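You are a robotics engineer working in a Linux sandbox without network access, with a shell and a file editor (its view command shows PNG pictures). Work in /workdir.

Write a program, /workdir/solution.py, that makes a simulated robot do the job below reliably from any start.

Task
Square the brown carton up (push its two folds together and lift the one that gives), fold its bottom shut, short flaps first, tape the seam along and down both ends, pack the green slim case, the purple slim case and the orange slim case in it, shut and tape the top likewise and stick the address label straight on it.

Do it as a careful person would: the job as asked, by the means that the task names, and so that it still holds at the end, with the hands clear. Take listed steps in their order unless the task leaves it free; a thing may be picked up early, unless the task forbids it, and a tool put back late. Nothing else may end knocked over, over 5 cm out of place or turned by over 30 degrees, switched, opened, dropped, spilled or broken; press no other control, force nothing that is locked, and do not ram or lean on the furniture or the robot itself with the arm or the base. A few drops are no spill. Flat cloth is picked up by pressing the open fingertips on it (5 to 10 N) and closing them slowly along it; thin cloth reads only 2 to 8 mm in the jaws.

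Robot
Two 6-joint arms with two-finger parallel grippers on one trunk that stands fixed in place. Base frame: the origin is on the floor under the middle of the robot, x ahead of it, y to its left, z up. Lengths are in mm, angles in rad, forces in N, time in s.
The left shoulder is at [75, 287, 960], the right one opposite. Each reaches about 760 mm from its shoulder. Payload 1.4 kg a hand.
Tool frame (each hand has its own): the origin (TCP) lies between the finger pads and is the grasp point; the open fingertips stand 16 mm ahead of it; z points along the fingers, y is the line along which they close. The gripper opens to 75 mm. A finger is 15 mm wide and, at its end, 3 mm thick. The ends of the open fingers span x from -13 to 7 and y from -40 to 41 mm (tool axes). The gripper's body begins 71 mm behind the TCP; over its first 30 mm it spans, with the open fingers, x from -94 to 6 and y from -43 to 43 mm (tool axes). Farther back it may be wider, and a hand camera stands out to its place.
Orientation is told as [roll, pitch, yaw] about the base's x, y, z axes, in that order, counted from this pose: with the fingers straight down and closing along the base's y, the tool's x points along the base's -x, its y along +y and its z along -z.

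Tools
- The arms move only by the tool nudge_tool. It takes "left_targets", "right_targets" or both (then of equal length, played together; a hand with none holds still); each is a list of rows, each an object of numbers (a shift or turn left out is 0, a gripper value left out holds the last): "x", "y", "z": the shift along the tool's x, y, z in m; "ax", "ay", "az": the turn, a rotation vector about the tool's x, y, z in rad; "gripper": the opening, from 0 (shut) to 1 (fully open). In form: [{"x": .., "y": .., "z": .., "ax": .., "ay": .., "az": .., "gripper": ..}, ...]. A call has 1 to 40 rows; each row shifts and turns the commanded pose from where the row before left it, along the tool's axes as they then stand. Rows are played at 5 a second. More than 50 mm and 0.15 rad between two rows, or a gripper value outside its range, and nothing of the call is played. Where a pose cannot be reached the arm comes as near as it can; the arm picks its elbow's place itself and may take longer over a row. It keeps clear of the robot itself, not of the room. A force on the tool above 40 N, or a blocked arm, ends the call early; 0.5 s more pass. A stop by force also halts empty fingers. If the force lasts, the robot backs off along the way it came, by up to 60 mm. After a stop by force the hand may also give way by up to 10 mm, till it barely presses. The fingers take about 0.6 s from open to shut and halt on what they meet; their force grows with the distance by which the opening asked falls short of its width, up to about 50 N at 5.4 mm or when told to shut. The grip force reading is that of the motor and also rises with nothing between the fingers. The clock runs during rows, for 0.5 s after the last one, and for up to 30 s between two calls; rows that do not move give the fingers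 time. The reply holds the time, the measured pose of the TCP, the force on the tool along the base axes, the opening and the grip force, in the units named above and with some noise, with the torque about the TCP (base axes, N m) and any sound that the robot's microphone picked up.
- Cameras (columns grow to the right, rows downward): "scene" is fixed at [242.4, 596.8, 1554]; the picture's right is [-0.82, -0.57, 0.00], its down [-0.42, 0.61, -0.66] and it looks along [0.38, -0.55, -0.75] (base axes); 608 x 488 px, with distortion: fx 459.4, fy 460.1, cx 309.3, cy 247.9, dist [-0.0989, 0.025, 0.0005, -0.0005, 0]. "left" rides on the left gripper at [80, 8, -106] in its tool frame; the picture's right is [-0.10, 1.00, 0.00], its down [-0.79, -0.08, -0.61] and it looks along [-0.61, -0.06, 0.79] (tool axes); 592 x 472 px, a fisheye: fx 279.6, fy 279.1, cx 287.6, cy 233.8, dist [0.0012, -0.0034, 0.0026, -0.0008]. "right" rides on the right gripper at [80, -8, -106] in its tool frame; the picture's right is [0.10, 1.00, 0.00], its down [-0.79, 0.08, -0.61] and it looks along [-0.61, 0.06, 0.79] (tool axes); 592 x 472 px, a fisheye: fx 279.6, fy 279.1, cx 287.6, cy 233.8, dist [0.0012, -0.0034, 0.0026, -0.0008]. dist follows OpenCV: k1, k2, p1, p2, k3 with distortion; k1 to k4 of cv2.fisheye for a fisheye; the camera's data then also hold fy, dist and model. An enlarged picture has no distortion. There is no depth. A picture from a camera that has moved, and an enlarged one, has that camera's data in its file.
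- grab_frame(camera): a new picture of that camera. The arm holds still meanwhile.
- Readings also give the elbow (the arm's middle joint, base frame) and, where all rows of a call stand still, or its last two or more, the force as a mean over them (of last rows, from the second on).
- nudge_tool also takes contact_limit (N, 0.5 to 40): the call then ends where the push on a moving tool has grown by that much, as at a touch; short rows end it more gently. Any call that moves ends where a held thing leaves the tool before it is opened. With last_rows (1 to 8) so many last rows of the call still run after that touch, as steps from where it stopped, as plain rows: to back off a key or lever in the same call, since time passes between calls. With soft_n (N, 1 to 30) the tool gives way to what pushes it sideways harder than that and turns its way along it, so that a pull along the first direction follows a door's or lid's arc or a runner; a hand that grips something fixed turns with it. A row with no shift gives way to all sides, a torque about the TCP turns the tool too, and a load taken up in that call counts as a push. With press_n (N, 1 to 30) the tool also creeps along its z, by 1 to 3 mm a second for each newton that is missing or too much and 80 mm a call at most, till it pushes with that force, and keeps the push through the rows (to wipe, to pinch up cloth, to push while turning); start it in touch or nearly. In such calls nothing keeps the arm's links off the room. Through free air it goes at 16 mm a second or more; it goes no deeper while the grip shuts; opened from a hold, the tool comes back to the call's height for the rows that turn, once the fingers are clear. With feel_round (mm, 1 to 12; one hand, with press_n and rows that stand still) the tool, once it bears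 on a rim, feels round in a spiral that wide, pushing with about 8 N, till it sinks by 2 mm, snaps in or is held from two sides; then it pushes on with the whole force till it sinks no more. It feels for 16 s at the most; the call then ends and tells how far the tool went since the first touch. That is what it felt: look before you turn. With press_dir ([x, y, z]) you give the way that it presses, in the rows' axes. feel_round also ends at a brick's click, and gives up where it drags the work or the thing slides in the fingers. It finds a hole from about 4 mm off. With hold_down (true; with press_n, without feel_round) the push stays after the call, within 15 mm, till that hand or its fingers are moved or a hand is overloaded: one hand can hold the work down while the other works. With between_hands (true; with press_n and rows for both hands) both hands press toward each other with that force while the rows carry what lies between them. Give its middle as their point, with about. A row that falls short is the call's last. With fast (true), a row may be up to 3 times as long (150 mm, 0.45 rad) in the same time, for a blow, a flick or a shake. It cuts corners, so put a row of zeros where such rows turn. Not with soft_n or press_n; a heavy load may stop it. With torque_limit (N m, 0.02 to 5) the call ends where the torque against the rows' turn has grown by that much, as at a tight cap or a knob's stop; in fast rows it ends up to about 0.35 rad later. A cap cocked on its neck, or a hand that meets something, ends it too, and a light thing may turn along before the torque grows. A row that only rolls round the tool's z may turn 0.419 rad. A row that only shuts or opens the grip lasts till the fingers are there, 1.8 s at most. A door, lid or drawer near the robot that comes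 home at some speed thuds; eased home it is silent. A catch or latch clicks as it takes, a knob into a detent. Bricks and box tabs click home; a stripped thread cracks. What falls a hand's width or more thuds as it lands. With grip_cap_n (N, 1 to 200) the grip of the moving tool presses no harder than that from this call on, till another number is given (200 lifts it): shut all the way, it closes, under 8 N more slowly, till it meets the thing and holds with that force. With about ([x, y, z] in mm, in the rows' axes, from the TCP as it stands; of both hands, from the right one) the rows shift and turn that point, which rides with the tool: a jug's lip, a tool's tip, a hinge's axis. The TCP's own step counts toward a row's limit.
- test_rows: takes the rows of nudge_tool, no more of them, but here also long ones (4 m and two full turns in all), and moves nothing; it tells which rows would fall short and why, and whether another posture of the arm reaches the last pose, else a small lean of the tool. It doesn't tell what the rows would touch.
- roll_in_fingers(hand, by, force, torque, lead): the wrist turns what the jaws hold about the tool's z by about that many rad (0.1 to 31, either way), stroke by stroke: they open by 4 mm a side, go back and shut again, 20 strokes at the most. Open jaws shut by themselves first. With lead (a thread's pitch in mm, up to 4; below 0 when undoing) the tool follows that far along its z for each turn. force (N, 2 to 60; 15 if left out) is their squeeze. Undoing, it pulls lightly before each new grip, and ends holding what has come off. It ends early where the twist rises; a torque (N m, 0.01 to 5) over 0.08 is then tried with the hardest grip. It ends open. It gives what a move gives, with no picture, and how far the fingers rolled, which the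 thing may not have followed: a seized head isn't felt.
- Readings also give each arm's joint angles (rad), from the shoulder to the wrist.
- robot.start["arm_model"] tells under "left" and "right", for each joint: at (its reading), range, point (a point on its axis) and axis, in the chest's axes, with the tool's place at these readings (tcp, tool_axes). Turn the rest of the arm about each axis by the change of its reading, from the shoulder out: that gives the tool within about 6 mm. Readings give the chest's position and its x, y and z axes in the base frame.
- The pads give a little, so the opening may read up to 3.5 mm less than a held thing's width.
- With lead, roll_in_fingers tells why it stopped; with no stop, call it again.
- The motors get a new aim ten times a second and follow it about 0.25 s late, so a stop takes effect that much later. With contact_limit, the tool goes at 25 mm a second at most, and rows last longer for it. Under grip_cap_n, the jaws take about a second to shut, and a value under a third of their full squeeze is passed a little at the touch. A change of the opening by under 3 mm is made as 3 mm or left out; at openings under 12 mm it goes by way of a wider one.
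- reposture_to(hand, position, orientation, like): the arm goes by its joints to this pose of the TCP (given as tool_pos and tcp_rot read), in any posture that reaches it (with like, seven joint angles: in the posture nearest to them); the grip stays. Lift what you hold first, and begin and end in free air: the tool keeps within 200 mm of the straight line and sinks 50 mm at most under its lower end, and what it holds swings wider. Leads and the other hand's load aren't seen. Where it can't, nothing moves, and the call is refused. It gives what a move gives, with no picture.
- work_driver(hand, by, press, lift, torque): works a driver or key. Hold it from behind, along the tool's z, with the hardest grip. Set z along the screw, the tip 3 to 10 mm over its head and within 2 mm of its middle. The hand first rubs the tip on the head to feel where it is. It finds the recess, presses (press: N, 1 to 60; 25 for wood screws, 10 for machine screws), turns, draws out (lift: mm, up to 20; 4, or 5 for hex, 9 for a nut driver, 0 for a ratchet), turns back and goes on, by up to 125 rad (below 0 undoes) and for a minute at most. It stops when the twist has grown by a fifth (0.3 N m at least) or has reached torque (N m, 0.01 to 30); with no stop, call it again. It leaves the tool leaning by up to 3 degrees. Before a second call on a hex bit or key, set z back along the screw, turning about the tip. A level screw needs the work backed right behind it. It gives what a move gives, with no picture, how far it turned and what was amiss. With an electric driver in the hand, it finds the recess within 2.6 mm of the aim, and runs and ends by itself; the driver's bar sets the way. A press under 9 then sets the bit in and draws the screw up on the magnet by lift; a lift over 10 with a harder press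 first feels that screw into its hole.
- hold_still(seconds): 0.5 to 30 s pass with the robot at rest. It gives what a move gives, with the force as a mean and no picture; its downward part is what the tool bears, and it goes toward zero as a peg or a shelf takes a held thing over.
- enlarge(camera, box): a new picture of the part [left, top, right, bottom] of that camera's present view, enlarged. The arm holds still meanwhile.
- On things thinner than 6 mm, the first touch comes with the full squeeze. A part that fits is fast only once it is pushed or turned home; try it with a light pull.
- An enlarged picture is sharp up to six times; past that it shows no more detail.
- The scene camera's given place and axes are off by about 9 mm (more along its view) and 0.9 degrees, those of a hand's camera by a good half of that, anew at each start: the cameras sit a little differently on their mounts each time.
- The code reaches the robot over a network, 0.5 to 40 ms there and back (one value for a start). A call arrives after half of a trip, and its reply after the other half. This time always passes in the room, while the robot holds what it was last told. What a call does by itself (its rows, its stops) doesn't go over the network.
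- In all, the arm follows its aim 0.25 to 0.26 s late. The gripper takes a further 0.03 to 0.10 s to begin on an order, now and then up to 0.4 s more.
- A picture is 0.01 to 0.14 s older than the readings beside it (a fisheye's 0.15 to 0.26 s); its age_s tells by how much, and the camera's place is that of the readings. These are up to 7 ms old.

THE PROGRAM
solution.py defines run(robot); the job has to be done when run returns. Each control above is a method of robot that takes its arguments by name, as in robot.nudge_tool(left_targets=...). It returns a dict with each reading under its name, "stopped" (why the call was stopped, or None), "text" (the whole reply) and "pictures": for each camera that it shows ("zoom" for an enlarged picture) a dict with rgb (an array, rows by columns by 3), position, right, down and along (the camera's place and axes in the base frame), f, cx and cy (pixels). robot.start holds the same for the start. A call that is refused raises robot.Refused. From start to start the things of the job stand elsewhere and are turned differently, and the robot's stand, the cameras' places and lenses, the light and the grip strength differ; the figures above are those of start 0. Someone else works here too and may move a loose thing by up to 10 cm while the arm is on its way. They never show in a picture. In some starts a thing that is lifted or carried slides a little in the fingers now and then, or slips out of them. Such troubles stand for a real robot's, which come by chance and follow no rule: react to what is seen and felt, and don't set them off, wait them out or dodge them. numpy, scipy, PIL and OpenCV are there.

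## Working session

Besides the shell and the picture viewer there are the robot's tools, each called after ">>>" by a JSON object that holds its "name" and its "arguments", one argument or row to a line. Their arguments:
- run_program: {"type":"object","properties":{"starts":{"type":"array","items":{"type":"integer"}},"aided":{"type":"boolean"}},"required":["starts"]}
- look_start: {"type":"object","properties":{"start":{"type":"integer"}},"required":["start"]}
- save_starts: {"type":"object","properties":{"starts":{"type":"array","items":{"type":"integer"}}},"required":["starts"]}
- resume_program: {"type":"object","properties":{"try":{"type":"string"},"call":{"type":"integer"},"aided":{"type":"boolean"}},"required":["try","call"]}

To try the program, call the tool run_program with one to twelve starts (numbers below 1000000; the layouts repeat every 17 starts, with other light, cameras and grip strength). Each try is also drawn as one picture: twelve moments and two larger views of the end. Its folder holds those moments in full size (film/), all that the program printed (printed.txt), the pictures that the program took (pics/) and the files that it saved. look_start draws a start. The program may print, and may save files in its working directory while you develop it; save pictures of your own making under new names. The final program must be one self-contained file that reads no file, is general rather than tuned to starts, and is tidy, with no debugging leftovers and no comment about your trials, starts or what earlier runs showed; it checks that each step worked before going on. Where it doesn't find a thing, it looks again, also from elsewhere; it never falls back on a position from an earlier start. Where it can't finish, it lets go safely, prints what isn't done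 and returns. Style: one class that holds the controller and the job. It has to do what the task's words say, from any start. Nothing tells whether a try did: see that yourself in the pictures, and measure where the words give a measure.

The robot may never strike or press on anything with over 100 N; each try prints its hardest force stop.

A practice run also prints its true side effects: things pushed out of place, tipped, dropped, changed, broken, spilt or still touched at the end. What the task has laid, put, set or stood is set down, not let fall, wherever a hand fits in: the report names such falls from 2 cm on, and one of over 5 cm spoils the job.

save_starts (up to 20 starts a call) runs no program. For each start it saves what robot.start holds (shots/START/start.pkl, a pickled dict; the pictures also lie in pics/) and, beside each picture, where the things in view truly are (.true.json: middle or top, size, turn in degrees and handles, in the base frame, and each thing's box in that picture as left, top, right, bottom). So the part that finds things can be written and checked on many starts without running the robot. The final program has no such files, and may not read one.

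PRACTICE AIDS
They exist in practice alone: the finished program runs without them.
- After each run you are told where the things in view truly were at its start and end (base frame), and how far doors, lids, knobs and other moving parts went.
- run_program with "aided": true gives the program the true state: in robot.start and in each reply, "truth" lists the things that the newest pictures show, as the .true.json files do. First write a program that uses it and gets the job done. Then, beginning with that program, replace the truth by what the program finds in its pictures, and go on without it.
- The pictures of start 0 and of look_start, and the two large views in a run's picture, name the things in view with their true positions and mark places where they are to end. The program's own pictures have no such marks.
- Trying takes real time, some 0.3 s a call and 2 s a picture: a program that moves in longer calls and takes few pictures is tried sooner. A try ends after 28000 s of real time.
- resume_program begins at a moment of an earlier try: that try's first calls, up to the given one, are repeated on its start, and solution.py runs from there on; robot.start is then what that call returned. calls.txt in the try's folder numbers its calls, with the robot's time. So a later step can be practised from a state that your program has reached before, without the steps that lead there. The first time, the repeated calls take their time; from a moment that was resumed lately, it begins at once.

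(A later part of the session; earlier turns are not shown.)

>>> {"name": "run_program", "arguments": {
  "starts": [149,150,151,152,153,154,155,156,157,158,159,160]
}}

```text
start 149: the program ran to its end; ended at 1451 s after 973 calls; force stops 0; side effects: none; picture: runs/139_start149/film.png
truly, at the start (base frame, mm): green slim case middle [343.0, -290.0, 759.0], turned 97.0 degrees; brown carton inside top [483.0, 239.0, 828.0], turned -101.0 degrees; purple slim case middle [433.0, -161.0, 759.0], turned -79.0 degrees; orange slim case middle [541.0, -141.0, 759.0], turned -85.0 degrees; address label middle [626.0, -148.0, 815.0], turned -90.0 degrees; brown carton back bottom flap middle [401.0, 82.0, 752.0], turned to 0.0 degrees (shut 90.0, open 0.0); brown carton right bottom flap middle [400.0, 57.0, 745.0], turned to -0.0 degrees (shut 90.0, open 0.0); brown carton front bottom flap middle [435.0, 249.0, 742.0], turned to 0.0 degrees (shut 90.0, open 0.0); brown carton left bottom flap middle [443.0, 272.0, 749.0], turned to 0.0 degrees (shut 90.0, open 0.0); brown carton back wall middle [493.0, 63.0, 752.0], turned to 178.0 degrees (shut 90.0, open 0.0); brown carton left wall middle [531.0, 255.0, 749.0], turned to 2.0 degrees (shut 90.0, open 0.0); brown carton back top flap middle [585.0, 45.0, 752.0], turned to 0.0 degrees (shut 90.0, open 0.0); brown carton front top flap middle [618.0, 212.0, 742.0], turned to 0.0 degrees (shut 90.0, open 0.0); label feeder middle [652.0, -147.0, 777.0], turned -90.0 degrees; brown carton left top flap middle [620.0, 237.0, 749.0], turned to 0.0 degrees (shut 90.0, open 0.0)
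truly, at the end (base frame, mm): brown carton middle [373.0, 138.0, 792.0], turned 25.0 degrees; address label middle [391.0, 96.0, 845.0], turned -66.0 degrees; brown carton left top flap middle [348.0, 30.0, 839.0], turned to 89.9 degrees (shut 90.0, open 0.0); brown carton left wall middle [309.0, 12.0, 792.0], turned to 90.0 degrees (shut 90.0, open 0.0); brown carton back top flap middle [429.0, 20.0, 843.0], turned to 90.1 degrees (shut 90.0, open 0.0); brown carton back wall middle [447.0, -20.0, 792.0], turned to 90.0 degrees (shut 90.0, open 0.0); brown carton front top flap middle [392.0, 99.0, 843.0], turned to 90.1 degrees (shut 90.0, open 0.0)
truly, parts that move: brown carton back bottom flap turns from 90 (shut) to 0 (open) degrees: 0 at the start, -6.2 to 90.3 on the way, 90 at the end; brown carton right bottom flap turns from 90 (shut) to 0 (open) degrees: -0 at the start, -0.1 to 120.6 on the way, 89.7 at the end; brown carton front bottom flap turns from 90 (shut) to 0 (open) degrees: 0 at the start, -6.6 to 90.3 on the way, 90 at the end; brown carton left bottom flap turns from 90 (shut) to 0 (open) degrees: 0 at the start, -0.1 to 115 on the way, 89.7 at the end; brown carton back wall turns from 90 (shut) to 0 (open) degrees: 178 at the start, 45.9 to 178 on the way, 90 at the end; brown carton left wall turns from 90 (shut) to 0 (open) degrees: 2 at the start, 2 to 134.1 on the way, 90 at the end; brown carton back top flap turns from 90 (shut) to 0 (open) degrees: 0 at the start, -7.6 to 90.3 on the way, 90.1 at the end; brown carton front top flap turns from 90 (shut) to 0 (open) degrees: 0 at the start, -7.6 to 90.3 on the way, 90.1 at the end
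Trouble: the arms were stopped: stopped in row 6 (right hand): the held thing left the tool; the commanded pose is now the measured one.
The carton is packed, taped and labelled.

start 150: the program ran to its end; ended at 1410 s after 931 calls; force stops 0; side effects: none; picture: runs/139_start150/film.png
truly, at the start (base frame, mm): brown carton middle [473.0, 176.0, 742.0], turned -102.0 degrees; green slim case middle [363.0, -171.0, 759.0], turned 84.0 degrees; brown carton inside top [429.0, 185.0, 828.0], turned -102.0 degrees; purple slim case middle [458.0, -237.0, 759.0], turned -85.0 degrees; orange slim case middle [533.0, -243.0, 759.0], turned -90.0 degrees; address label middle [629.0, -176.0, 815.0], turned -72.0 degrees; brown carton back bottom flap middle [346.0, 29.0, 752.0], turned to 0.0 degrees (shut 90.0, open 0.0); brown carton right bottom flap middle [344.0, 4.0, 745.0], turned to -0.0 degrees (shut 90.0, open 0.0); brown carton front bottom flap middle [381.0, 195.0, 742.0], turned to 0.0 degrees (shut 90.0, open 0.0); brown carton back wall middle [438.0, 10.0, 752.0], turned to 178.0 degrees (shut 90.0, open 0.0); brown carton left bottom flap middle [390.0, 219.0, 749.0], turned to 0.0 degrees (shut 90.0, open 0.0); brown carton left wall middle [478.0, 200.0, 749.0], turned to 2.0 degrees (shut 90.0, open 0.0); brown carton back top flap middle [529.0, -10.0, 752.0], turned to 0.0 degrees (shut 90.0, open 0.0); brown carton front top flap middle [565.0, 156.0, 742.0], turned to 0.0 degrees (shut 90.0, open 0.0); brown carton left top flap middle [566.0, 182.0, 749.0], turned to 0.0 degrees (shut 90.0, open 0.0); label feeder middle [654.0, -168.0, 777.0], turned -72.0 degrees
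truly, at the end (base frame, mm): brown carton middle [339.0, 140.0, 792.0], turned 26.0 degrees; address label middle [357.0, 97.0, 845.0], turned -67.0 degrees; brown carton left top flap middle [314.0, 32.0, 839.0], turned to 89.9 degrees (shut 90.0, open 0.0); brown carton left wall middle [275.0, 13.0, 792.0], turned to 90.6 degrees (shut 90.0, open 0.0); brown carton back top flap middle [394.0, 22.0, 843.0], turned to 90.1 degrees (shut 90.0, open 0.0); brown carton back wall middle [412.0, -17.0, 792.0], turned to 89.4 degrees (shut 90.0, open 0.0); brown carton front top flap middle [358.0, 102.0, 843.0], turned to 90.1 degrees (shut 90.0, open 0.0); red tape gun middle [524.0, 421.0, 769.0], turned 19.0 degrees; brown carton right top flap middle [437.0, 92.0, 839.0], turned to 89.9 degrees (shut 90.0, open 0.0)
truly, parts that move: brown carton back bottom flap turns from 90 (shut) to 0 (open) degrees: 0 at the start, -5.5 to 90.3 on the way, 90.1 at the end; brown carton right bottom flap turns from 90 (shut) to 0 (open) degrees: -0 at the start, -0 to 122 on the way, 89.7 at the end; brown carton front bottom flap turns from 90 (shut) to 0 (open) degrees: 0 at the start, -6.8 to 90.3 on the way, 90 at the end; brown carton back wall turns from 90 (shut) to 0 (open) degrees: 178 at the start, 45 to 178 on the way, 89.4 at the end; brown carton left bottom flap turns from 90 (shut) to 0 (open) degrees: 0 at the start, -0.9 to 113.3 on the way, 89.7 at the end; brown carton left wall turns from 90 (shut) to 0 (open) degrees: 2 at the start, 2 to 135 on the way, 90.6 at the end; brown carton back top flap turns from 90 (shut) to 0 (open) degrees: 0 at the start, -5.8 to 90.3 on the way, 90.1 at the end; brown carton front top flap turns from 90 (shut) to 0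 (open) degrees: 0 at the start, -6.2 to 90.3 on the way, 90.1 at the end
The carton is packed, taped and labelled.

start 151: the program ran to its end; ended at 1523 s after 1052 calls; force stops 0; side effects: none; picture: runs/139_start151/film.png
truly, at the start (base frame, mm): brown carton middle [447.0, 240.0, 742.0], turned -103.0 degrees; green slim case middle [306.0, -162.0, 759.0], turned -98.0 degrees; brown carton inside top [404.0, 250.0, 828.0], turned -103.0 degrees; purple slim case middle [440.0, -188.0, 759.0], turned -172.0 degrees; orange slim case middle [641.0, 48.0, 759.0], turned -72.0 degrees; address label middle [625.0, -177.0, 815.0], turned -114.0 degrees; brown carton front bottom flap middle [356.0, 261.0, 742.0], turned to 0.0 degrees (shut 90.0, open 0.0); brown carton left bottom flap middle [365.0, 284.0, 749.0], turned to 0.0 degrees (shut 90.0, open 0.0); brown carton back bottom flap middle [319.0, 95.0, 752.0], turned to 0.0 degrees (shut 90.0, open 0.0); brown carton left wall middle [453.0, 265.0, 749.0], turned to 2.0 degrees (shut 90.0, open 0.0); brown carton right bottom flap middle [317.0, 69.0, 745.0], turned to -0.0 degrees (shut 90.0, open 0.0); brown carton back wall middle [410.0, 74.0, 752.0], turned to 178.0 degrees (shut 90.0, open 0.0); brown carton right wall middle [405.0, 50.0, 745.0], turned to 2.0 degrees (shut 90.0, open 0.0); brown carton left top flap middle [541.0, 245.0, 749.0], turned to 0.0 degrees (shut 90.0, open 0.0); brown carton front top flap middle [539.0, 220.0, 742.0], turned to 0.0 degrees (shut 90.0, open 0.0); brown carton back top flap middle [502.0, 54.0, 752.0], turned to 0.0 degrees (shut 90.0, open 0.0)
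truly, at the end (base frame, mm): brown carton middle [341.0, 161.0, 792.0], turned 24.0 degrees; address label middle [361.0, 117.0, 845.0], turned -66.0 degrees; brown carton left top flap middle [314.0, 53.0, 839.0], turned to 89.9 degrees (shut 90.0, open 0.0); brown carton left wall middle [274.0, 36.0, 792.0], turned to 90.1 degrees (shut 90.0, open 0.0); brown carton back top flap middle [394.0, 42.0, 843.0], turned to 90.1 degrees (shut 90.0, open 0.0); brown carton back wall middle [412.0, 2.0, 792.0], turned to 89.9 degrees (shut 90.0, open 0.0); brown carton front top flap middle [359.0, 121.0, 843.0], turned to 90.2 degrees (shut 90.0, open 0.0); red tape gun middle [514.0, 499.0, 769.0], turned 19.0 degrees; brown carton right top flap middle [439.0, 110.0, 839.0], turned to 89.9 degrees (shut 90.0, open 0.0)
truly, parts that move: brown carton front bottom flap turns from 90 (shut) to 0 (open) degrees: 0 at the start, -6 to 90.3 on the way, 90 at the end; brown carton left bottom flap turns from 90 (shut) to 0 (open) degrees: 0 at the start, -1 to 118.3 on the way, 89.7 at the end; brown carton back bottom flap turns from 90 (shut) to 0 (open) degrees: 0 at the start, -5.7 to 90.3 on the way, 90 at the end; brown carton left wall turns from 90 (shut) to 0 (open) degrees: 2 at the start, 2 to 135 on the way, 90.1 at the end; brown carton right bottom flap turns from 90 (shut) to 0 (open) degrees: -0 at the start, -0.5 to 123.5 on the way, 89.8 at the end; brown carton back wall turns from 90 (shut) to 0 (open) degrees: 178 at the start, 45 to 178 on the way, 89.9 at the end; brown carton right wall turns from 90 (shut) to 0 (open) degrees: 2 at the start, 2 to 135 on the way, 90.1 at the end; brown carton left top flap turns from 90 (shut) to 0 (open) degrees: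 0 at the start, -1.9 to 120.2 on the way, 89.9 at the end
The carton is packed, taped and labelled.

start 152: the program ran to its end; ended at 1390 s after 931 calls; force stops 0; side effects: none; picture: runs/139_start152/film.png
truly, at the start (base frame, mm): brown carton middle [485.0, 185.0, 742.0], turned -90.0 degrees; green slim case middle [367.0, -225.0, 759.0], turned -90.0 degrees; brown carton inside top [440.0, 185.0, 828.0], turned -90.0 degrees; purple slim case middle [451.0, -225.0, 759.0], turned -90.0 degrees; orange slim case middle [535.0, -225.0, 759.0], turned -90.0 degrees; address label middle [655.0, -230.0, 815.0], turned -90.0 degrees; brown carton back bottom flap middle [391.0, 15.0, 752.0], turned to 0.0 degrees (shut 90.0, open 0.0); brown carton front bottom flap middle [391.0, 185.0, 742.0], turned to 0.0 degrees (shut 90.0, open 0.0); brown carton left bottom flap middle [395.0, 210.0, 749.0], turned to 0.0 degrees (shut 90.0, open 0.0); brown carton back wall middle [485.0, 15.0, 752.0], turned to 178.0 degrees (shut 90.0, open 0.0); brown carton left wall middle [485.0, 210.0, 749.0], turned to 2.0 degrees (shut 90.0, open 0.0); brown carton back top flap middle [579.0, 15.0, 752.0], turned to 0.0 degrees (shut 90.0, open 0.0); brown carton front top flap middle [579.0, 185.0, 742.0], turned to 0.0 degrees (shut 90.0, open 0.0); brown carton left top flap middle [575.0, 210.0, 749.0], turned to 0.0 degrees (shut 90.0, open 0.0); red tape gun middle [519.0, 434.0, 769.0], turned 10.0 degrees
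truly, at the end (base frame, mm): brown carton middle [394.0, 123.0, 792.0], turned 27.0 degrees; address label middle [420.0, 76.0, 845.0], turned -63.0 degrees; brown carton left top flap middle [371.0, 13.0, 839.0], turned to 89.9 degrees (shut 90.0, open 0.0); brown carton left wall middle [333.0, -6.0, 792.0], turned to 90.4 degrees (shut 90.0, open 0.0); brown carton back top flap middle [451.0, 6.0, 843.0], turned to 90.1 degrees (shut 90.0, open 0.0); brown carton back wall middle [471.0, -33.0, 792.0], turned to 89.6 degrees (shut 90.0, open 0.0); red tape gun middle [528.0, 434.0, 769.0], turned 11.0 degrees; brown carton front top flap middle [413.0, 84.0, 843.0], turned to 90.2 degrees (shut 90.0, open 0.0)
truly, parts that move: brown carton back bottom flap turns from 90 (shut) to 0 (open) degrees: 0 at the start, -6.6 to 90.3 on the way, 90 at the end; brown carton front bottom flap turns from 90 (shut) to 0 (open) degrees: 0 at the start, -5.8 to 90.3 on the way, 90 at the end; brown carton left bottom flap turns from 90 (shut) to 0 (open) degrees: 0 at the start, -1 to 115.8 on the way, 89.7 at the end; brown carton back wall turns from 90 (shut) to 0 (open) degrees: 178 at the start, 45 to 178 on the way, 89.6 at the end; brown carton left wall turns from 90 (shut) to 0 (open) degrees: 2 at the start, 2 to 135 on the way, 90.4 at the end; brown carton back top flap turns from 90 (shut) to 0 (open) degrees: 0 at the start, -6.2 to 90.3 on the way, 90.1 at the end; brown carton front top flap turns from 90 (shut) to 0 (open) degrees: 0 at the start, -5.7 to 90.3 on the way, 90.2 at the end; brown carton left top flap turns from 90 (shut) to 0 (open) degrees: 0 at the start, -1.4 to 120.3 on the way, 89.9 at the end
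The carton is packed, taped and labelled.

start 153: the program ran to its end; ended at 1346 s after 889 calls; force stops 0; side effects: none; picture: runs/139_start153/film.png
truly, at the start (base frame, mm): brown carton middle [535.0, 235.0, 742.0], turned -90.0 degrees; green slim case middle [399.0, -202.0, 759.0], turned -61.0 degrees; brown carton inside top [490.0, 235.0, 828.0], turned -90.0 degrees; purple slim case middle [501.0, -175.0, 759.0], turned -90.0 degrees; orange slim case middle [604.0, -195.0, 759.0], turned 71.0 degrees; address label middle [705.0, -180.0, 815.0], turned -90.0 degrees; brown carton back bottom flap middle [441.0, 65.0, 752.0], turned to 0.0 degrees (shut 90.0, open 0.0); brown carton front bottom flap middle [441.0, 235.0, 742.0], turned to 0.0 degrees (shut 90.0, open 0.0); brown carton left bottom flap middle [445.0, 260.0, 749.0], turned to 0.0 degrees (shut 90.0, open 0.0); brown carton back wall middle [535.0, 65.0, 752.0], turned to 178.0 degrees (shut 90.0, open 0.0); brown carton left wall middle [535.0, 260.0, 749.0], turned to 2.0 degrees (shut 90.0, open 0.0); brown carton back top flap middle [629.0, 65.0, 752.0], turned to 0.0 degrees (shut 90.0, open 0.0); brown carton front top flap middle [629.0, 235.0, 742.0], turned to 0.0 degrees (shut 90.0, open 0.0); brown carton left top flap middle [625.0, 260.0, 749.0], turned to 0.0 degrees (shut 90.0, open 0.0)
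truly, at the end (base frame, mm): brown carton middle [396.0, 143.0, 792.0], turned 27.0 degrees; address label middle [415.0, 100.0, 845.0], turned -64.0 degrees; brown carton left top flap middle [374.0, 34.0, 839.0], turned to 89.9 degrees (shut 90.0, open 0.0); brown carton left wall middle [335.0, 15.0, 792.0], turned to 90.1 degrees (shut 90.0, open 0.0); brown carton back top flap middle [454.0, 27.0, 843.0], turned to 90.1 degrees (shut 90.0, open 0.0); brown carton back wall middle [474.0, -12.0, 792.0], turned to 89.9 degrees (shut 90.0, open 0.0); brown carton front top flap middle [415.0, 105.0, 843.0], turned to 90.1 degrees (shut 90.0, open 0.0)
truly, parts that move: brown carton back bottom flap turns from 90 (shut) to 0 (open) degrees: 0 at the start, -5.6 to 90.3 on the way, 90 at the end; brown carton front bottom flap turns from 90 (shut) to 0 (open) degrees: 0 at the start, -6 to 90.3 on the way, 90 at the end; brown carton left bottom flap turns from 90 (shut) to 0 (open) degrees: 0 at the start, -0.7 to 113.1 on the way, 89.7 at the end; brown carton back wall turns from 90 (shut) to 0 (open) degrees: 178 at the start, 45.9 to 178 on the way, 89.9 at the end; brown carton left wall turns from 90 (shut) to 0 (open) degrees: 2 at the start, 2 to 134.1 on the way, 90.1 at the end; brown carton back top flap turns from 90 (shut) to 0 (open) degrees: 0 at the start, -6.9 to 90.3 on the way, 90.1 at the end; brown carton front top flap turns from 90 (shut) to 0 (open) degrees: 0 at the start, -7 to 90.3 on the way, 90.1 at the end; brown carton left top flap turns from 90 (shut) to 0 (open) degrees: 0 at the start, -3.1 to 119.2 on the way, 89.9 at the end
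The carton is packed, taped and labelled.

start 154: the program ran to its end; ended at 1328 s after 863 calls; force stops 0; side effects: none; picture: runs/139_start154/film.png
truly, at the start (base frame, mm): brown carton middle [450.0, 197.0, 742.0], turned -86.0 degrees; green slim case middle [240.0, -240.0, 759.0], turned -87.0 degrees; brown carton inside top [405.0, 193.0, 828.0], turned -86.0 degrees; purple slim case middle [324.0, -247.0, 759.0], turned -86.0 degrees; orange slim case middle [419.0, -191.0, 759.0], turned -74.0 degrees; address label middle [542.0, -197.0, 815.0], turned -119.0 degrees; brown carton back bottom flap middle [369.0, 20.0, 752.0], turned to 0.0 degrees (shut 90.0, open 0.0); brown carton front bottom flap middle [356.0, 190.0, 742.0], turned to 0.0 degrees (shut 90.0, open 0.0); brown carton left bottom flap middle [358.0, 215.0, 749.0], turned to 0.0 degrees (shut 90.0, open 0.0); brown carton back wall middle [462.0, 27.0, 752.0], turned to 178.0 degrees (shut 90.0, open 0.0); label feeder middle [565.0, -210.0, 777.0], turned -119.0 degrees; brown carton left wall middle [448.0, 222.0, 749.0], turned to 2.0 degrees (shut 90.0, open 0.0); brown carton back top flap middle [556.0, 34.0, 752.0], turned to 0.0 degrees (shut 90.0, open 0.0); brown carton front top flap middle [543.0, 204.0, 742.0], turned to 0.0 degrees (shut 90.0, open 0.0); brown carton left top flap middle [537.0, 229.0, 749.0], turned to 0.0 degrees (shut 90.0, open 0.0)
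truly, at the end (base frame, mm): brown carton middle [354.0, 191.0, 792.0], turned 21.0 degrees; address label middle [367.0, 150.0, 845.0], turned -70.0 degrees; brown carton front top flap middle [370.0, 151.0, 843.0], turned to 90.2 degrees (shut 90.0, open 0.0); red tape gun middle [508.0, 443.0, 769.0], turned 20.0 degrees; label feeder middle [565.0, -210.0, 777.0], turned -119.0 degrees; brown carton left top flap middle [321.0, 86.0, 839.0], turned to 89.9 degrees (shut 90.0, open 0.0); brown carton back top flap middle [401.0, 70.0, 843.0], turned to 90.1 degrees (shut 90.0, open 0.0); brown carton back wall middle [417.0, 29.0, 792.0], turned to 90.4 degrees (shut 90.0, open 0.0); brown carton left wall middle [281.0, 71.0, 792.0], turned to 89.6 degrees (shut 90.0, open 0.0); brown carton right top flap middle [450.0, 135.0, 839.0], turned to 89.9 degrees (shut 90.0, open 0.0); brown carton front bottom flap middle [370.0, 151.0, 742.0], turned to 90.0 degrees (shut 90.0, open 0.0)
truly, parts that move: brown carton back bottom flap turns from 90 (shut) to 0 (open) degrees: 0 at the start, -6.4 to 90.3 on the way, 90 at the end; brown carton front bottom flap turns from 90 (shut) to 0 (open) degrees: 0 at the start, -5.8 to 90.3 on the way, 90 at the end; brown carton left bottom flap turns from 90 (shut) to 0 (open) degrees: 0 at the start, -0.1 to 115.3 on the way, 89.7 at the end; brown carton back wall turns from 90 (shut) to 0 (open) degrees: 178 at the start, 45 to 178 on the way, 90.4 at the end; brown carton left wall turns from 90 (shut) to 0 (open) degrees: 2 at the start, 2 to 135 on the way, 89.6 at the end; brown carton back top flap turns from 90 (shut) to 0 (open) degrees: 0 at the start, -5.9 to 90.3 on the way, 90.1 at the end; brown carton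 front top flap turns from 90 (shut) to 0 (open) degrees: 0 at the start, -5.9 to 90.3 on the way, 90.2 at the end; brown carton left top flap turns from 90 (shut) to 0 (open) degrees: 0 at the start, -0.4 to 118 on the way, 89.9 at the end
The carton is packed, taped and labelled.

start 155: the program ran to its end; ended at 1655 s after 1107 calls; force stops 0; side effects: none; picture: runs/139_start155/film.png
truly, at the start (base frame, mm): brown carton middle [356.0, 221.0, 742.0], turned -66.0 degrees; green slim case middle [278.0, -229.0, 759.0], turned -87.0 degrees; brown carton inside top [316.0, 202.0, 828.0], turned -66.0 degrees; purple slim case middle [351.0, -175.0, 759.0], turned -90.0 degrees; orange slim case middle [428.0, -169.0, 759.0], turned 81.0 degrees; address label middle [542.0, -159.0, 815.0], turned -107.0 degrees; brown carton back bottom flap middle [340.0, 27.0, 752.0], turned to 0.0 degrees (shut 90.0, open 0.0); brown carton back wall middle [426.0, 66.0, 752.0], turned to 178.0 degrees (shut 90.0, open 0.0); brown carton front bottom flap middle [271.0, 182.0, 742.0], turned to 0.0 degrees (shut 90.0, open 0.0); brown carton left bottom flap middle [264.0, 206.0, 749.0], turned to 0.0 degrees (shut 90.0, open 0.0); brown carton left wall middle [346.0, 243.0, 749.0], turned to 2.0 degrees (shut 90.0, open 0.0); brown carton back top flap middle [512.0, 104.0, 752.0], turned to 0.0 degrees (shut 90.0, open 0.0); brown carton front top flap middle [442.0, 259.0, 742.0], turned to 0.0 degrees (shut 90.0, open 0.0); brown carton left top flap middle [428.0, 280.0, 749.0], turned to 0.0 degrees (shut 90.0, open 0.0); label feeder middle [566.0, -167.0, 777.0], turned -107.0 degrees; leaflet middle [690.0, 188.0, 873.0], turned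 -84.0 degrees
truly, at the end (base frame, mm): brown carton middle [328.0, 201.0, 792.0], turned 30.0 degrees; address label middle [346.0, 159.0, 845.0], turned -60.0 degrees; red tape gun middle [429.0, 494.0, 769.0], turned -3.0 degrees; brown carton left top flap middle [311.0, 91.0, 839.0], turned to 89.8 degrees (shut 90.0, open 0.0); brown carton front top flap middle [349.0, 163.0, 843.0], turned to 90.1 degrees (shut 90.0, open 0.0); brown carton left wall middle [274.0, 70.0, 792.0], turned to 89.9 degrees (shut 90.0, open 0.0); label feeder middle [567.0, -167.0, 777.0], turned -107.0 degrees; brown carton back top flap middle [393.0, 87.0, 844.0], turned to 88.7 degrees (shut 90.0, open 0.0); brown carton back wall middle [414.0, 50.0, 792.0], turned to 90.1 degrees (shut 90.0, open 0.0); brown carton right top flap middle [431.0, 159.0, 839.0], turned to 89.8 degrees (shut 90.0, open 0.0); brown carton front bottom flap middle [349.0, 163.0, 742.0], turned to 90.0 degrees (shut 90.0, open 0.0)
truly, parts that move: brown carton back bottom flap turns from 90 (shut) to 0 (open) degrees: 0 at the start, -5 to 90.3 on the way, 90 at the end; brown carton back wall turns from 90 (shut) to 0 (open) degrees: 178 at the start, 45.6 to 178 on the way, 90.1 at the end; brown carton front bottom flap turns from 90 (shut) to 0 (open) degrees: 0 at the start, -5.7 to 90.3 on the way, 90 at the end; brown carton left bottom flap turns from 90 (shut) to 0 (open) degrees: 0 at the start, -0.6 to 115.3 on the way, 89.7 at the end; brown carton left wall turns from 90 (shut) to 0 (open) degrees: 2 at the start, 2 to 134.4 on the way, 89.9 at the end; brown carton back top flap turns from 90 (shut) to 0 (open) degrees: 0 at the start, -5.6 to 90.1 on the way, 88.7 at the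 end; brown carton front top flap turns from 90 (shut) to 0 (open) degrees: 0 at the start, -6.1 to 90.3 on the way, 90.1 at the end; brown carton left top flap turns from 90 (shut) to 0 (open) degrees: 0 at the start, -1.8 to 119.6 on the way, 89.8 at the end
Trouble: the orange case stuck in the fingers.
Trouble: the tape did not take.
Trouble in letting go: the arms were stopped: stopped in row 8 (left hand): the held thing left the tool; the commanded pose is now the measured one.
The carton is packed, taped and labelled.

start 156: the program ran to its end; ended at 1851 s after 1204 calls; force stops 0; side effects: none; picture: runs/139_start156/film.png
truly, at the start (base frame, mm): brown carton middle [466.0, 136.0, 742.0], turned -83.0 degrees; green slim case middle [365.0, -257.0, 759.0], turned -88.0 degrees; brown carton inside top [422.0, 130.0, 828.0], turned -83.0 degrees; purple slim case middle [467.0, -264.0, 759.0], turned -88.0 degrees; orange slim case middle [626.0, -216.0, 759.0], turned 99.0 degrees; address label middle [720.0, -280.0, 815.0], turned -88.0 degrees; brown carton front bottom flap middle [373.0, 124.0, 742.0], turned to 0.0 degrees (shut 90.0, open 0.0); brown carton left bottom flap middle [374.0, 150.0, 749.0], turned to 0.0 degrees (shut 90.0, open 0.0); brown carton back bottom flap middle [393.0, -44.0, 752.0], turned to 0.0 degrees (shut 90.0, open 0.0); brown carton right bottom flap middle [400.0, -69.0, 745.0], turned to -0.0 degrees (shut 90.0, open 0.0); brown carton left wall middle [463.0, 161.0, 749.0], turned to 2.0 degrees (shut 90.0, open 0.0); brown carton back wall middle [487.0, -33.0, 752.0], turned to 178.0 degrees (shut 90.0, open 0.0); brown carton left top flap middle [552.0, 172.0, 749.0],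 turned to 0.0 degrees (shut 90.0, open 0.0); brown carton front top flap middle [559.0, 147.0, 742.0], turned to 0.0 degrees (shut 90.0, open 0.0); brown carton back top flap middle [580.0, -22.0, 752.0], turned to 0.0 degrees (shut 90.0, open 0.0); label feeder middle [746.0, -279.0, 777.0], turned -88.0 degrees
truly, at the end (base frame, mm): brown carton middle [370.0, 134.0, 792.0], turned 25.0 degrees; purple slim case middle [452.0, 12.0, 766.0], turned -154.0 degrees; address label middle [720.0, -280.0, 815.0], turned -88.0 degrees; red tape gun middle [416.0, 433.0, 789.0], turned 82.0 degrees; brown carton back top flap middle [431.0, 6.0, 872.0], turned to 47.5 degrees (shut 90.0, open 0.0); brown carton left top flap middle [345.0, 27.0, 841.0], turned to 87.6 degrees (shut 90.0, open 0.0); brown carton left wall middle [306.0, 8.0, 792.0], turned to 89.7 degrees (shut 90.0, open 0.0); brown carton back wall middle [445.0, -22.0, 792.0], turned to 90.3 degrees (shut 90.0, open 0.0); brown carton front top flap middle [384.0, 104.0, 870.0], turned to 52.0 degrees (shut 90.0, open 0.0); brown carton right top flap middle [469.0, 85.0, 841.0], turned to 87.3 degrees (shut 90.0, open 0.0)
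truly, parts that move: brown carton front bottom flap turns from 90 (shut) to 0 (open) degrees: 0 at the start, -6.1 to 90.3 on the way, 90 at the end; brown carton left bottom flap turns from 90 (shut) to 0 (open) degrees: 0 at the start, -0.3 to 113.4 on the way, 89.7 at the end; brown carton back bottom flap turns from 90 (shut) to 0 (open) degrees: 0 at the start, -5.8 to 90.3 on the way, 90.1 at the end; brown carton right bottom flap turns from 90 (shut) to 0 (open) degrees: -0 at the start, -0 to 122.5 on the way, 89.7 at the end; brown carton left wall turns from 90 (shut) to 0 (open) degrees: 2 at the start, 2 to 135 on the way, 89.7 at the end; brown carton back wall turns from 90 (shut) to 0 (open) degrees: 178 at the start, 45 to 178 on the way, 90.3 at the end; brown carton left top flap turns from 90 (shut) to 0 (open) degrees: 0 at the start, -1.4 to 117.6 on the way, 87.6 at the end; brown carton front top flap turns from 90 (shut) to 0 (open) degrees: 0 at the start, -5.5 to 90.3 on the way, 52 at the end
Trouble: the arms were stopped: stopped in row 6 (left hand): the held thing left the tool; the commanded pose is now the measured one.
Trouble: the tape gun was not found.
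Trouble: the tape gun was not found.
Trouble: the tape gun is not at hand.
Trouble: the tape gun was not found.
Trouble: the tape gun was not found.
Trouble: the tape gun is not at hand.
Trouble: the tape gun was not found.
Trouble: the tape gun was not found.
Trouble: the tape gun is not at hand.
Trouble: the tape gun was not found.
Trouble: the tape gun was not found.
Trouble: the tape gun is not at hand.
Trouble: the tape gun was not found.
Trouble: the tape gun was not found.
Trouble: the tape gun is not at hand.
Trouble: the tape gun was not found.
Trouble: the tape gun was not found.
Trouble: the tape gun was not found.
Trouble: the tape gun was not found.
Trouble: the tape gun was not found.
Trouble: the tape gun was not found.
Not done: shutting and taping the top, sticking the label on, putting the tape gun back.

start 157: the program ran to its end; ended at 1441 s after 964 calls; force stops 0; side effects: none; picture: runs/139_start157/film.png
truly, at the start (base frame, mm): brown carton middle [435.0, 235.0, 742.0], turned -90.0 degrees; green slim case middle [317.0, -175.0, 759.0], turned -90.0 degrees; brown carton inside top [390.0, 235.0, 828.0], turned -90.0 degrees; purple slim case middle [401.0, -175.0, 759.0], turned -90.0 degrees; orange slim case middle [485.0, -175.0, 759.0], turned -90.0 degrees; address label middle [605.0, -180.0, 815.0], turned -90.0 degrees; brown carton right bottom flap middle [345.0, 40.0, 745.0], turned to -0.0 degrees (shut 90.0, open 0.0); brown carton back bottom flap middle [341.0, 65.0, 752.0], turned to 0.0 degrees (shut 90.0, open 0.0); brown carton back wall middle [435.0, 65.0, 752.0], turned to 178.0 degrees (shut 90.0, open 0.0); brown carton front bottom flap middle [341.0, 235.0, 742.0], turned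 to 0.0 degrees (shut 90.0, open 0.0); brown carton left bottom flap middle [345.0, 260.0, 749.0], turned to 0.0 degrees (shut 90.0, open 0.0); brown carton back top flap middle [529.0, 65.0, 752.0], turned to 0.0 degrees (shut 90.0, open 0.0); brown carton left wall middle [435.0, 260.0, 749.0], turned to 2.0 degrees (shut 90.0, open 0.0); label feeder middle [631.0, -180.0, 777.0], turned -90.0 degrees; brown carton front top flap middle [529.0, 235.0, 742.0], turned to 0.0 degrees (shut 90.0, open 0.0); brown carton left top flap middle [525.0, 260.0, 749.0], turned to 0.0 degrees (shut 90.0, open 0.0)
truly, at the end (base frame, mm): brown carton middle [353.0, 139.0, 792.0], turned 24.0 degrees; address label middle [369.0, 92.0, 845.0], turned -66.0 degrees; brown carton left top flap middle [325.0, 32.0, 839.0], turned to 89.9 degrees (shut 90.0, open 0.0); brown carton left wall middle [286.0, 14.0, 792.0], turned to 89.9 degrees (shut 90.0, open 0.0); brown carton back top flap middle [405.0, 20.0, 843.0], turned to 90.1 degrees (shut 90.0, open 0.0); brown carton back wall middle [423.0, -20.0, 792.0], turned to 90.1 degrees (shut 90.0, open 0.0); red tape gun middle [461.0, 484.0, 769.0], turned 11.0 degrees; brown carton front top flap middle [370.0, 100.0, 843.0], turned to 90.1 degrees (shut 90.0, open 0.0); brown carton right top flap middle [451.0, 88.0, 839.0], turned to 89.9 degrees (shut 90.0, open 0.0); label feeder middle [631.0, -180.0, 777.0], turned -90.0 degrees
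truly, parts that move: brown carton right bottom flap turns from 90 (shut) to 0 (open) degrees: -0 at the start, -0.6 to 120.2 on the way, 89.7 at the end; brown carton back bottom flap turns from 90 (shut) to 0 (open) degrees: 0 at the start, -5.2 to 90.3 on the way, 90 at the end; brown carton back wall turns from 90 (shut) to 0 (open) degrees: 178 at the start, 47.9 to 178 on the way, 90.1 at the end; brown carton front bottom flap turns from 90 (shut) to 0 (open) degrees: 0 at the start, -6.2 to 90.3 on the way, 90 at the end; brown carton left bottom flap turns from 90 (shut) to 0 (open) degrees: 0 at the start, -0.4 to 112.5 on the way, 89.7 at the end; brown carton back top flap turns from 90 (shut) to 0 (open) degrees: 0 at the start, -5.4 to 90.3 on the way, 90.1 at the end; brown carton left wall turns from 90 (shut) to 0 (open) degrees: 2 at the start, 2 to 132.1 on the way, 89.9 at the end; brown carton front top flap turns from 90 (shut) to 0 (open) degrees: 0 at the start, -5.5 to 90.3 on the way, 90.1 at the end
Trouble: the arms were stopped: stopped in row 6 (right hand): the held thing left the tool; the commanded pose is now the measured one.
The carton is packed, taped and labelled.

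start 158: the program ran to its end; ended at 1354 s after 892 calls; force stops 0; side effects: none; picture: runs/139_start158/film.png
truly, at the start (base frame, mm): brown carton middle [489.0, 241.0, 742.0], turned -98.0 degrees; green slim case middle [329.0, -151.0, 759.0], turned -91.0 degrees; brown carton inside top [445.0, 247.0, 828.0], turned -98.0 degrees; purple slim case middle [409.0, -195.0, 759.0], turned -92.0 degrees; orange slim case middle [487.0, -153.0, 759.0], turned -88.0 degrees; address label middle [595.0, -196.0, 815.0], turned -56.0 degrees; brown carton front bottom flap middle [396.0, 254.0, 742.0], turned to 0.0 degrees (shut 90.0, open 0.0); brown carton left bottom flap middle [403.0, 278.0, 749.0], turned to 0.0 degrees (shut 90.0, open 0.0); brown carton back bottom flap middle [373.0, 85.0, 752.0], turned to 0.0 degrees (shut 90.0, open 0.0); brown carton left wall middle [492.0, 266.0, 749.0], turned to 2.0 degrees (shut 90.0, open 0.0); brown carton back wall middle [466.0, 73.0, 752.0], turned to 178.0 degrees (shut 90.0, open 0.0); brown carton left top flap middle [581.0, 255.0, 749.0], turned to 0.0 degrees (shut 90.0, open 0.0); brown carton front top flap middle [582.0, 229.0, 742.0], turned to 0.0 degrees (shut 90.0, open 0.0); brown carton back top flap middle [559.0, 61.0, 752.0], turned to 0.0 degrees (shut 90.0, open 0.0); red tape gun middle [491.0, 510.0, 769.0], turned 16.0 degrees; leaflet middle [746.0, 139.0, 873.0], turned -97.0 degrees
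truly, at the end (base frame, mm): brown carton middle [359.0, 144.0, 792.0], turned 22.0 degrees; address label middle [377.0, 99.0, 845.0], turned -68.0 degrees; brown carton left top flap middle [329.0, 38.0, 839.0], turned to 89.9 degrees (shut 90.0, open 0.0); brown carton back top flap middle [409.0, 23.0, 843.0], turned to 90.1 degrees (shut 90.0, open 0.0); brown carton left wall middle [289.0, 21.0, 792.0], turned to 89.7 degrees (shut 90.0, open 0.0); brown carton back wall middle [425.0, -17.0, 792.0], turned to 90.3 degrees (shut 90.0, open 0.0); red tape gun middle [490.0, 509.0, 769.0], turned 18.0 degrees; brown carton front top flap middle [375.0, 104.0, 843.0], turned to 90.2 degrees (shut 90.0, open 0.0); label feeder middle [617.0, -181.0, 777.0], turned -56.0 degrees; brown carton right top flap middle [456.0, 89.0, 839.0], turned to 89.9 degrees (shut 90.0, open 0.0)
truly, parts that move: brown carton front bottom flap turns from 90 (shut) to 0 (open) degrees: 0 at the start, -6 to 90.3 on the way, 90 at the end; brown carton left bottom flap turns from 90 (shut) to 0 (open) degrees: 0 at the start, -0.3 to 113.1 on the way, 89.7 at the end; brown carton back bottom flap turns from 90 (shut) to 0 (open) degrees: 0 at the start, -7.1 to 90.3 on the way, 90.1 at the end; brown carton left wall turns from 90 (shut) to 0 (open) degrees: 2 at the start, 2 to 132.4 on the way, 89.7 at the end; brown carton back wall turns from 90 (shut) to 0 (open) degrees: 178 at the start, 47.6 to 178 on the way, 90.3 at the end; brown carton left top flap turns from 90 (shut) to 0 (open) degrees: 0 at the start, -1.7 to 119.4 on the way, 89.9 at the end; brown carton front top flap turns from 90 (shut) to 0 (open) degrees: 0 at the start, -6.6 to 90.3 on the way, 90.2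 at the end; brown carton back top flap turns from 90 (shut) to 0 (open) degrees: 0 at the start, -5.8 to 90.3 on the way, 90.1 at the end
The carton is packed, taped and labelled.

start 159: the program ran to its end; ended at 1307 s after 858 calls; force stops 0; side effects: none; picture: runs/139_start159/film.png
truly, at the start (base frame, mm): brown carton middle [514.0, 188.0, 742.0], turned -97.0 degrees; green slim case middle [299.0, -258.0, 759.0], turned -104.0 degrees; brown carton inside top [470.0, 194.0, 828.0], turned -97.0 degrees; purple slim case middle [405.0, -214.0, 759.0], turned -85.0 degrees; orange slim case middle [536.0, -206.0, 759.0], turned -105.0 degrees; address label middle [666.0, -165.0, 815.0], turned -115.0 degrees; brown carton back bottom flap middle [400.0, 31.0, 752.0], turned to 0.0 degrees (shut 90.0, open 0.0); brown carton front bottom flap middle [421.0, 200.0, 742.0], turned to 0.0 degrees (shut 90.0, open 0.0); brown carton left bottom flap middle [428.0, 224.0, 749.0], turned to 0.0 degrees (shut 90.0, open 0.0); brown carton back wall middle [493.0, 20.0, 752.0], turned to 178.0 degrees (shut 90.0, open 0.0); brown carton left wall middle [517.0, 213.0, 749.0], turned to 2.0 degrees (shut 90.0, open 0.0); brown carton back top flap middle [586.0, 8.0, 752.0], turned to 0.0 degrees (shut 90.0, open 0.0); brown carton front top flap middle [607.0, 177.0, 742.0], turned to 0.0 degrees (shut 90.0, open 0.0); brown carton left top flap middle [606.0, 202.0, 749.0], turned to 0.0 degrees (shut 90.0, open 0.0)
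truly, at the end (base frame, mm): brown carton middle [340.0, 138.0, 792.0], turned 23.0 degrees; address label middle [361.0, 94.0, 845.0], turned -68.0 degrees; brown carton left top flap middle [312.0, 31.0, 839.0], turned to 89.9 degrees (shut 90.0, open 0.0); brown carton back top flap middle [392.0, 18.0, 843.0], turned to 90.0 degrees (shut 90.0, open 0.0); red tape gun middle [436.0, 496.0, 769.0], turned 21.0 degrees; brown carton left wall middle [272.0, 14.0, 792.0], turned to 89.7 degrees (shut 90.0, open 0.0); brown carton back wall middle [410.0, -21.0, 792.0], turned to 90.3 degrees (shut 90.0, open 0.0); brown carton front top flap middle [357.0, 98.0, 843.0], turned to 90.2 degrees (shut 90.0, open 0.0); brown carton right top flap middle [438.0, 85.0, 839.0], turned to 89.9 degrees (shut 90.0, open 0.0)
truly, parts that move: brown carton back bottom flap turns from 90 (shut) to 0 (open) degrees: 0 at the start, -6.2 to 90.3 on the way, 90 at the end; brown carton front bottom flap turns from 90 (shut) to 0 (open) degrees: 0 at the start, -6.6 to 90.3 on the way, 90 at the end; brown carton left bottom flap turns from 90 (shut) to 0 (open) degrees: 0 at the start, -1.1 to 117.4 on the way, 89.7 at the end; brown carton back wall turns from 90 (shut) to 0 (open) degrees: 178 at the start, 45.1 to 178 on the way, 90.3 at the end; brown carton left wall turns from 90 (shut) to 0 (open) degrees: 2 at the start, 2 to 134.9 on the way, 89.7 at the end; brown carton back top flap turns from 90 (shut) to 0 (open) degrees: 0 at the start, -6.5 to 90.3 on the way, 90 at the end; brown carton front top flap turns from 90 (shut) to 0 (open) degrees: 0 at the start, -6.2 to 90.3 on the way, 90.2 at the end; brown carton left top flap turns from 90 (shut) to 0 (open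) degrees: 0 at the start, -2.6 to 121.5 on the way, 89.9 at the end
The carton is packed, taped and labelled.

start 160: the program ran to its end; ended at 1432 s after 958 calls; force stops 0; side effects: none; picture: runs/139_start160/film.png
truly, at the start (base frame, mm): brown carton middle [429.0, 213.0, 742.0], turned -95.0 degrees; green slim case middle [267.0, -225.0, 759.0], turned -90.0 degrees; brown carton inside top [385.0, 217.0, 828.0], turned -95.0 degrees; purple slim case middle [351.0, -225.0, 759.0], turned -90.0 degrees; orange slim case middle [435.0, -225.0, 759.0], turned -90.0 degrees; address label middle [555.0, -230.0, 815.0], turned -90.0 degrees; brown carton back bottom flap middle [320.0, 53.0, 752.0], turned to 0.0 degrees (shut 90.0, open 0.0); brown carton right bottom flap middle [322.0, 28.0, 745.0], turned to -0.0 degrees (shut 90.0, open 0.0); brown carton right wall middle [411.0, 19.0, 745.0], turned to 2.0 degrees (shut 90.0, open 0.0); label feeder middle [581.0, -230.0, 777.0], turned -90.0 degrees; brown carton back wall middle [413.0, 44.0, 752.0], turned to 178.0 degrees (shut 90.0, open 0.0); brown carton front bottom flap middle [336.0, 222.0, 742.0], turned to 0.0 degrees (shut 90.0, open 0.0); brown carton left bottom flap middle [342.0, 247.0, 749.0], turned to 0.0 degrees (shut 90.0, open 0.0); brown carton right top flap middle [501.0, 11.0, 745.0], turned to -0.0 degrees (shut 90.0, open 0.0); brown carton back top flap middle [507.0, 35.0, 752.0], turned to 0.0 degrees (shut 90.0, open 0.0); brown carton left wall middle [432.0, 238.0, 749.0], turned to 2.0 degrees (shut 90.0, open 0.0)
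truly, at the end (base frame, mm): brown carton middle [348.0, 141.0, 792.0], turned 25.0 degrees; address label middle [367.0, 98.0, 845.0], turned -65.0 degrees; red tape gun middle [416.0, 437.0, 769.0], turned 11.0 degrees; brown carton left top flap middle [323.0, 33.0, 839.0], turned to 89.9 degrees (shut 90.0, open 0.0); brown carton back top flap middle [403.0, 22.0, 843.0], turned to 90.1 degrees (shut 90.0, open 0.0); brown carton left wall middle [284.0, 15.0, 792.0], turned to 89.9 degrees (shut 90.0, open 0.0); brown carton back wall middle [422.0, -17.0, 792.0], turned to 90.1 degrees (shut 90.0, open 0.0); label feeder middle [581.0, -230.0, 777.0], turned -90.0 degrees; brown carton front top flap middle [366.0, 101.0, 843.0], turned to 90.1 degrees (shut 90.0, open 0.0); brown carton right top flap middle [447.0, 91.0, 839.0], turned to 89.9 degrees (shut 90.0, open 0.0)
truly, parts that move: brown carton back bottom flap turns from 90 (shut) to 0 (open) degrees: 0 at the start, -6.6 to 90.3 on the way, 89.9 at the end; brown carton right bottom flap turns from 90 (shut) to 0 (open) degrees: -0 at the start, -0.4 to 121.9 on the way, 89.7 at the end; brown carton right wall turns from 90 (shut) to 0 (open) degrees: 2 at the start, 2 to 135 on the way, 89.9 at the end; brown carton back wall turns from 90 (shut) to 0 (open) degrees: 178 at the start, 45 to 178 on the way, 90.1 at the end; brown carton front bottom flap turns from 90 (shut) to 0 (open) degrees: 0 at the start, -6.1 to 90.3 on the way, 90 at the end; brown carton left bottom flap turns from 90 (shut) to 0 (open) degrees: 0 at the start, -0.5 to 115.6 on the way, 89.7 at the end; brown carton right top flap turns from 90 (shut) to 0 (open) degrees: -0 at the start, -3.8 to 113.1 on the way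, 89.9 at the end; brown carton back top flap turns from 90 (shut) to 0 (open) degrees: 0 at the start, -7.7 to 90.3 on the way, 90.1 at the end
Trouble: a hand did not meet what it reached for.
The carton is packed, taped and labelled.
```

```bash
cd /workdir; cmp solution.py dev/clean139.py && echo same; cat dev/ends.py; python3 dev/ends.py 139 /tmp/e.png 149 150 151 152 153 154 155 157 158 159 160; grep -n -B3 -A12 "hold_still" runs/139_start156/calls.txt | head -40
```

```text
same
"""per start of a clean run: last look inside, tape checks of the top (far end, near end, seam) and the last picture"""
import sys,glob,json,os,cv2,numpy as np
run=sys.argv[1]; rows=[]
for k in sys.argv[3:]:
    d=f'/workdir/runs/{run}_start{k}/pics'; nm=sorted((int(os.path.basename(f).split('_')[0]),f) for f in glob.glob(d+'/*.png'))
    cam=[f[:-4].split('_')[-1] for _,f in nm]; J=[json.load(open(f[:-3]+'json')) for _,f in nm]
    lone=[i for i in range(1,len(nm)-1) if nm[i][0]>100 and nm[i][0]-nm[i-1][0]>2 and nm[i+1][0]-nm[i][0]>2]
    # check_tape: lone left, lone right, then right+scene
    ct=[i for i in lone if cam[i]=='left' and i+1 in lone and cam[i+1]=='right' and cam[i+2:i+4]==['right','scene']]
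    ins=[i for i in lone if cam[i]=='right' and 1040<J[i]['position'][2]<1130 and J[i]['along'][0]>.3 and abs(J[i]['along'][1])<.25 and i<ct[-1]]
    pick=[ct[0],ct[0]+1,ct[0]+2,ins[-1],ct[-1],ct[-1]+1,ct[-1]+2]
    lab=[i for i in range(ct[-1]+4,len(nm)) if cam[i]=='right' and abs(J[i]['position'][1]-20)<170]
    pick.append(lab[-1] if lab else len(nm)-1)
    t=[cv2.resize(cv2.imread(nm[i][1])[:330,80:520],(248,186),interpolation=cv2.INTER_AREA) for i in pick]
    for x,i in zip(t,pick): cv2.putText(x,f'{k}:{nm[i][0]}',(3,14),0,.45,(0,255,255),1)
    rows.append(np.hstack(t))
cv2.imwrite(sys.argv[2],np.vstack(rows))
97-97 179.6 s nudge_tool
98-98 182.6 s nudge_tool
99-99 189.3 s nudge_tool
100:100 211.8 s hold_still
101-101 219.4 s nudge_tool
102-102 222.6 s nudge_tool
103-103 225.7 s nudge_tool
104-104 226.5 s reposture_to
105-105 227.2 s reposture_to
106-106 227.2 s grab_frame
107-107 227.2 s grab_frame
108-108 227.2 s grab_frame
109-109 228.0 s grab_frame
110-110 228.0 s grab_frame
111-111 228.0 s grab_frame
112-112 233.5 s nudge_tool
--
209-209 369.7 s nudge_tool
210-210 370.8 s nudge_tool
211-211 371.9 s nudge_tool
212:212 382.4 s hold_still
213-213 387.8 s nudge_tool
214-214 387.8 s grab_frame
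215-215 387.8 s grab_frame
216-216 387.8 s grab_frame
217-217 393.3 s nudge_tool
218-218 394.4 s nudge_tool
219-219 395.3 s nudge_tool
220-220 396.2 s nudge_tool
221-221 397.8 s nudge_tool
222-222 398.7 s nudge_tool
223-223 400.0 s nudge_tool
224-224 401.3 s nudge_tool
--
637-637 945.5 s nudge_tool
638-638 946.6 s nudge_tool
639-639 947.7 s nudge_tool
640:640 958.2 s hold_still
641-641 963.4 s nudge_tool
642-642 963.4 s grab_frameTraceback (most recent call last):
  File "/workdir/dev/ends.py", line 10, in <module>
    ins=[i for i in lone if cam[i]=='right' and 1040<J[i]['position'][2]<1130 and J[i]['along'][0]>.3 and abs(J[i]['along'][1])<.25 and i<ct[-1]]
                                                                                                                                          ~~^^^^
IndexError: list index out of range
```

View /tmp/e.png

```text
The path /tmp/e.png does not exist. Please provide a valid path.
```

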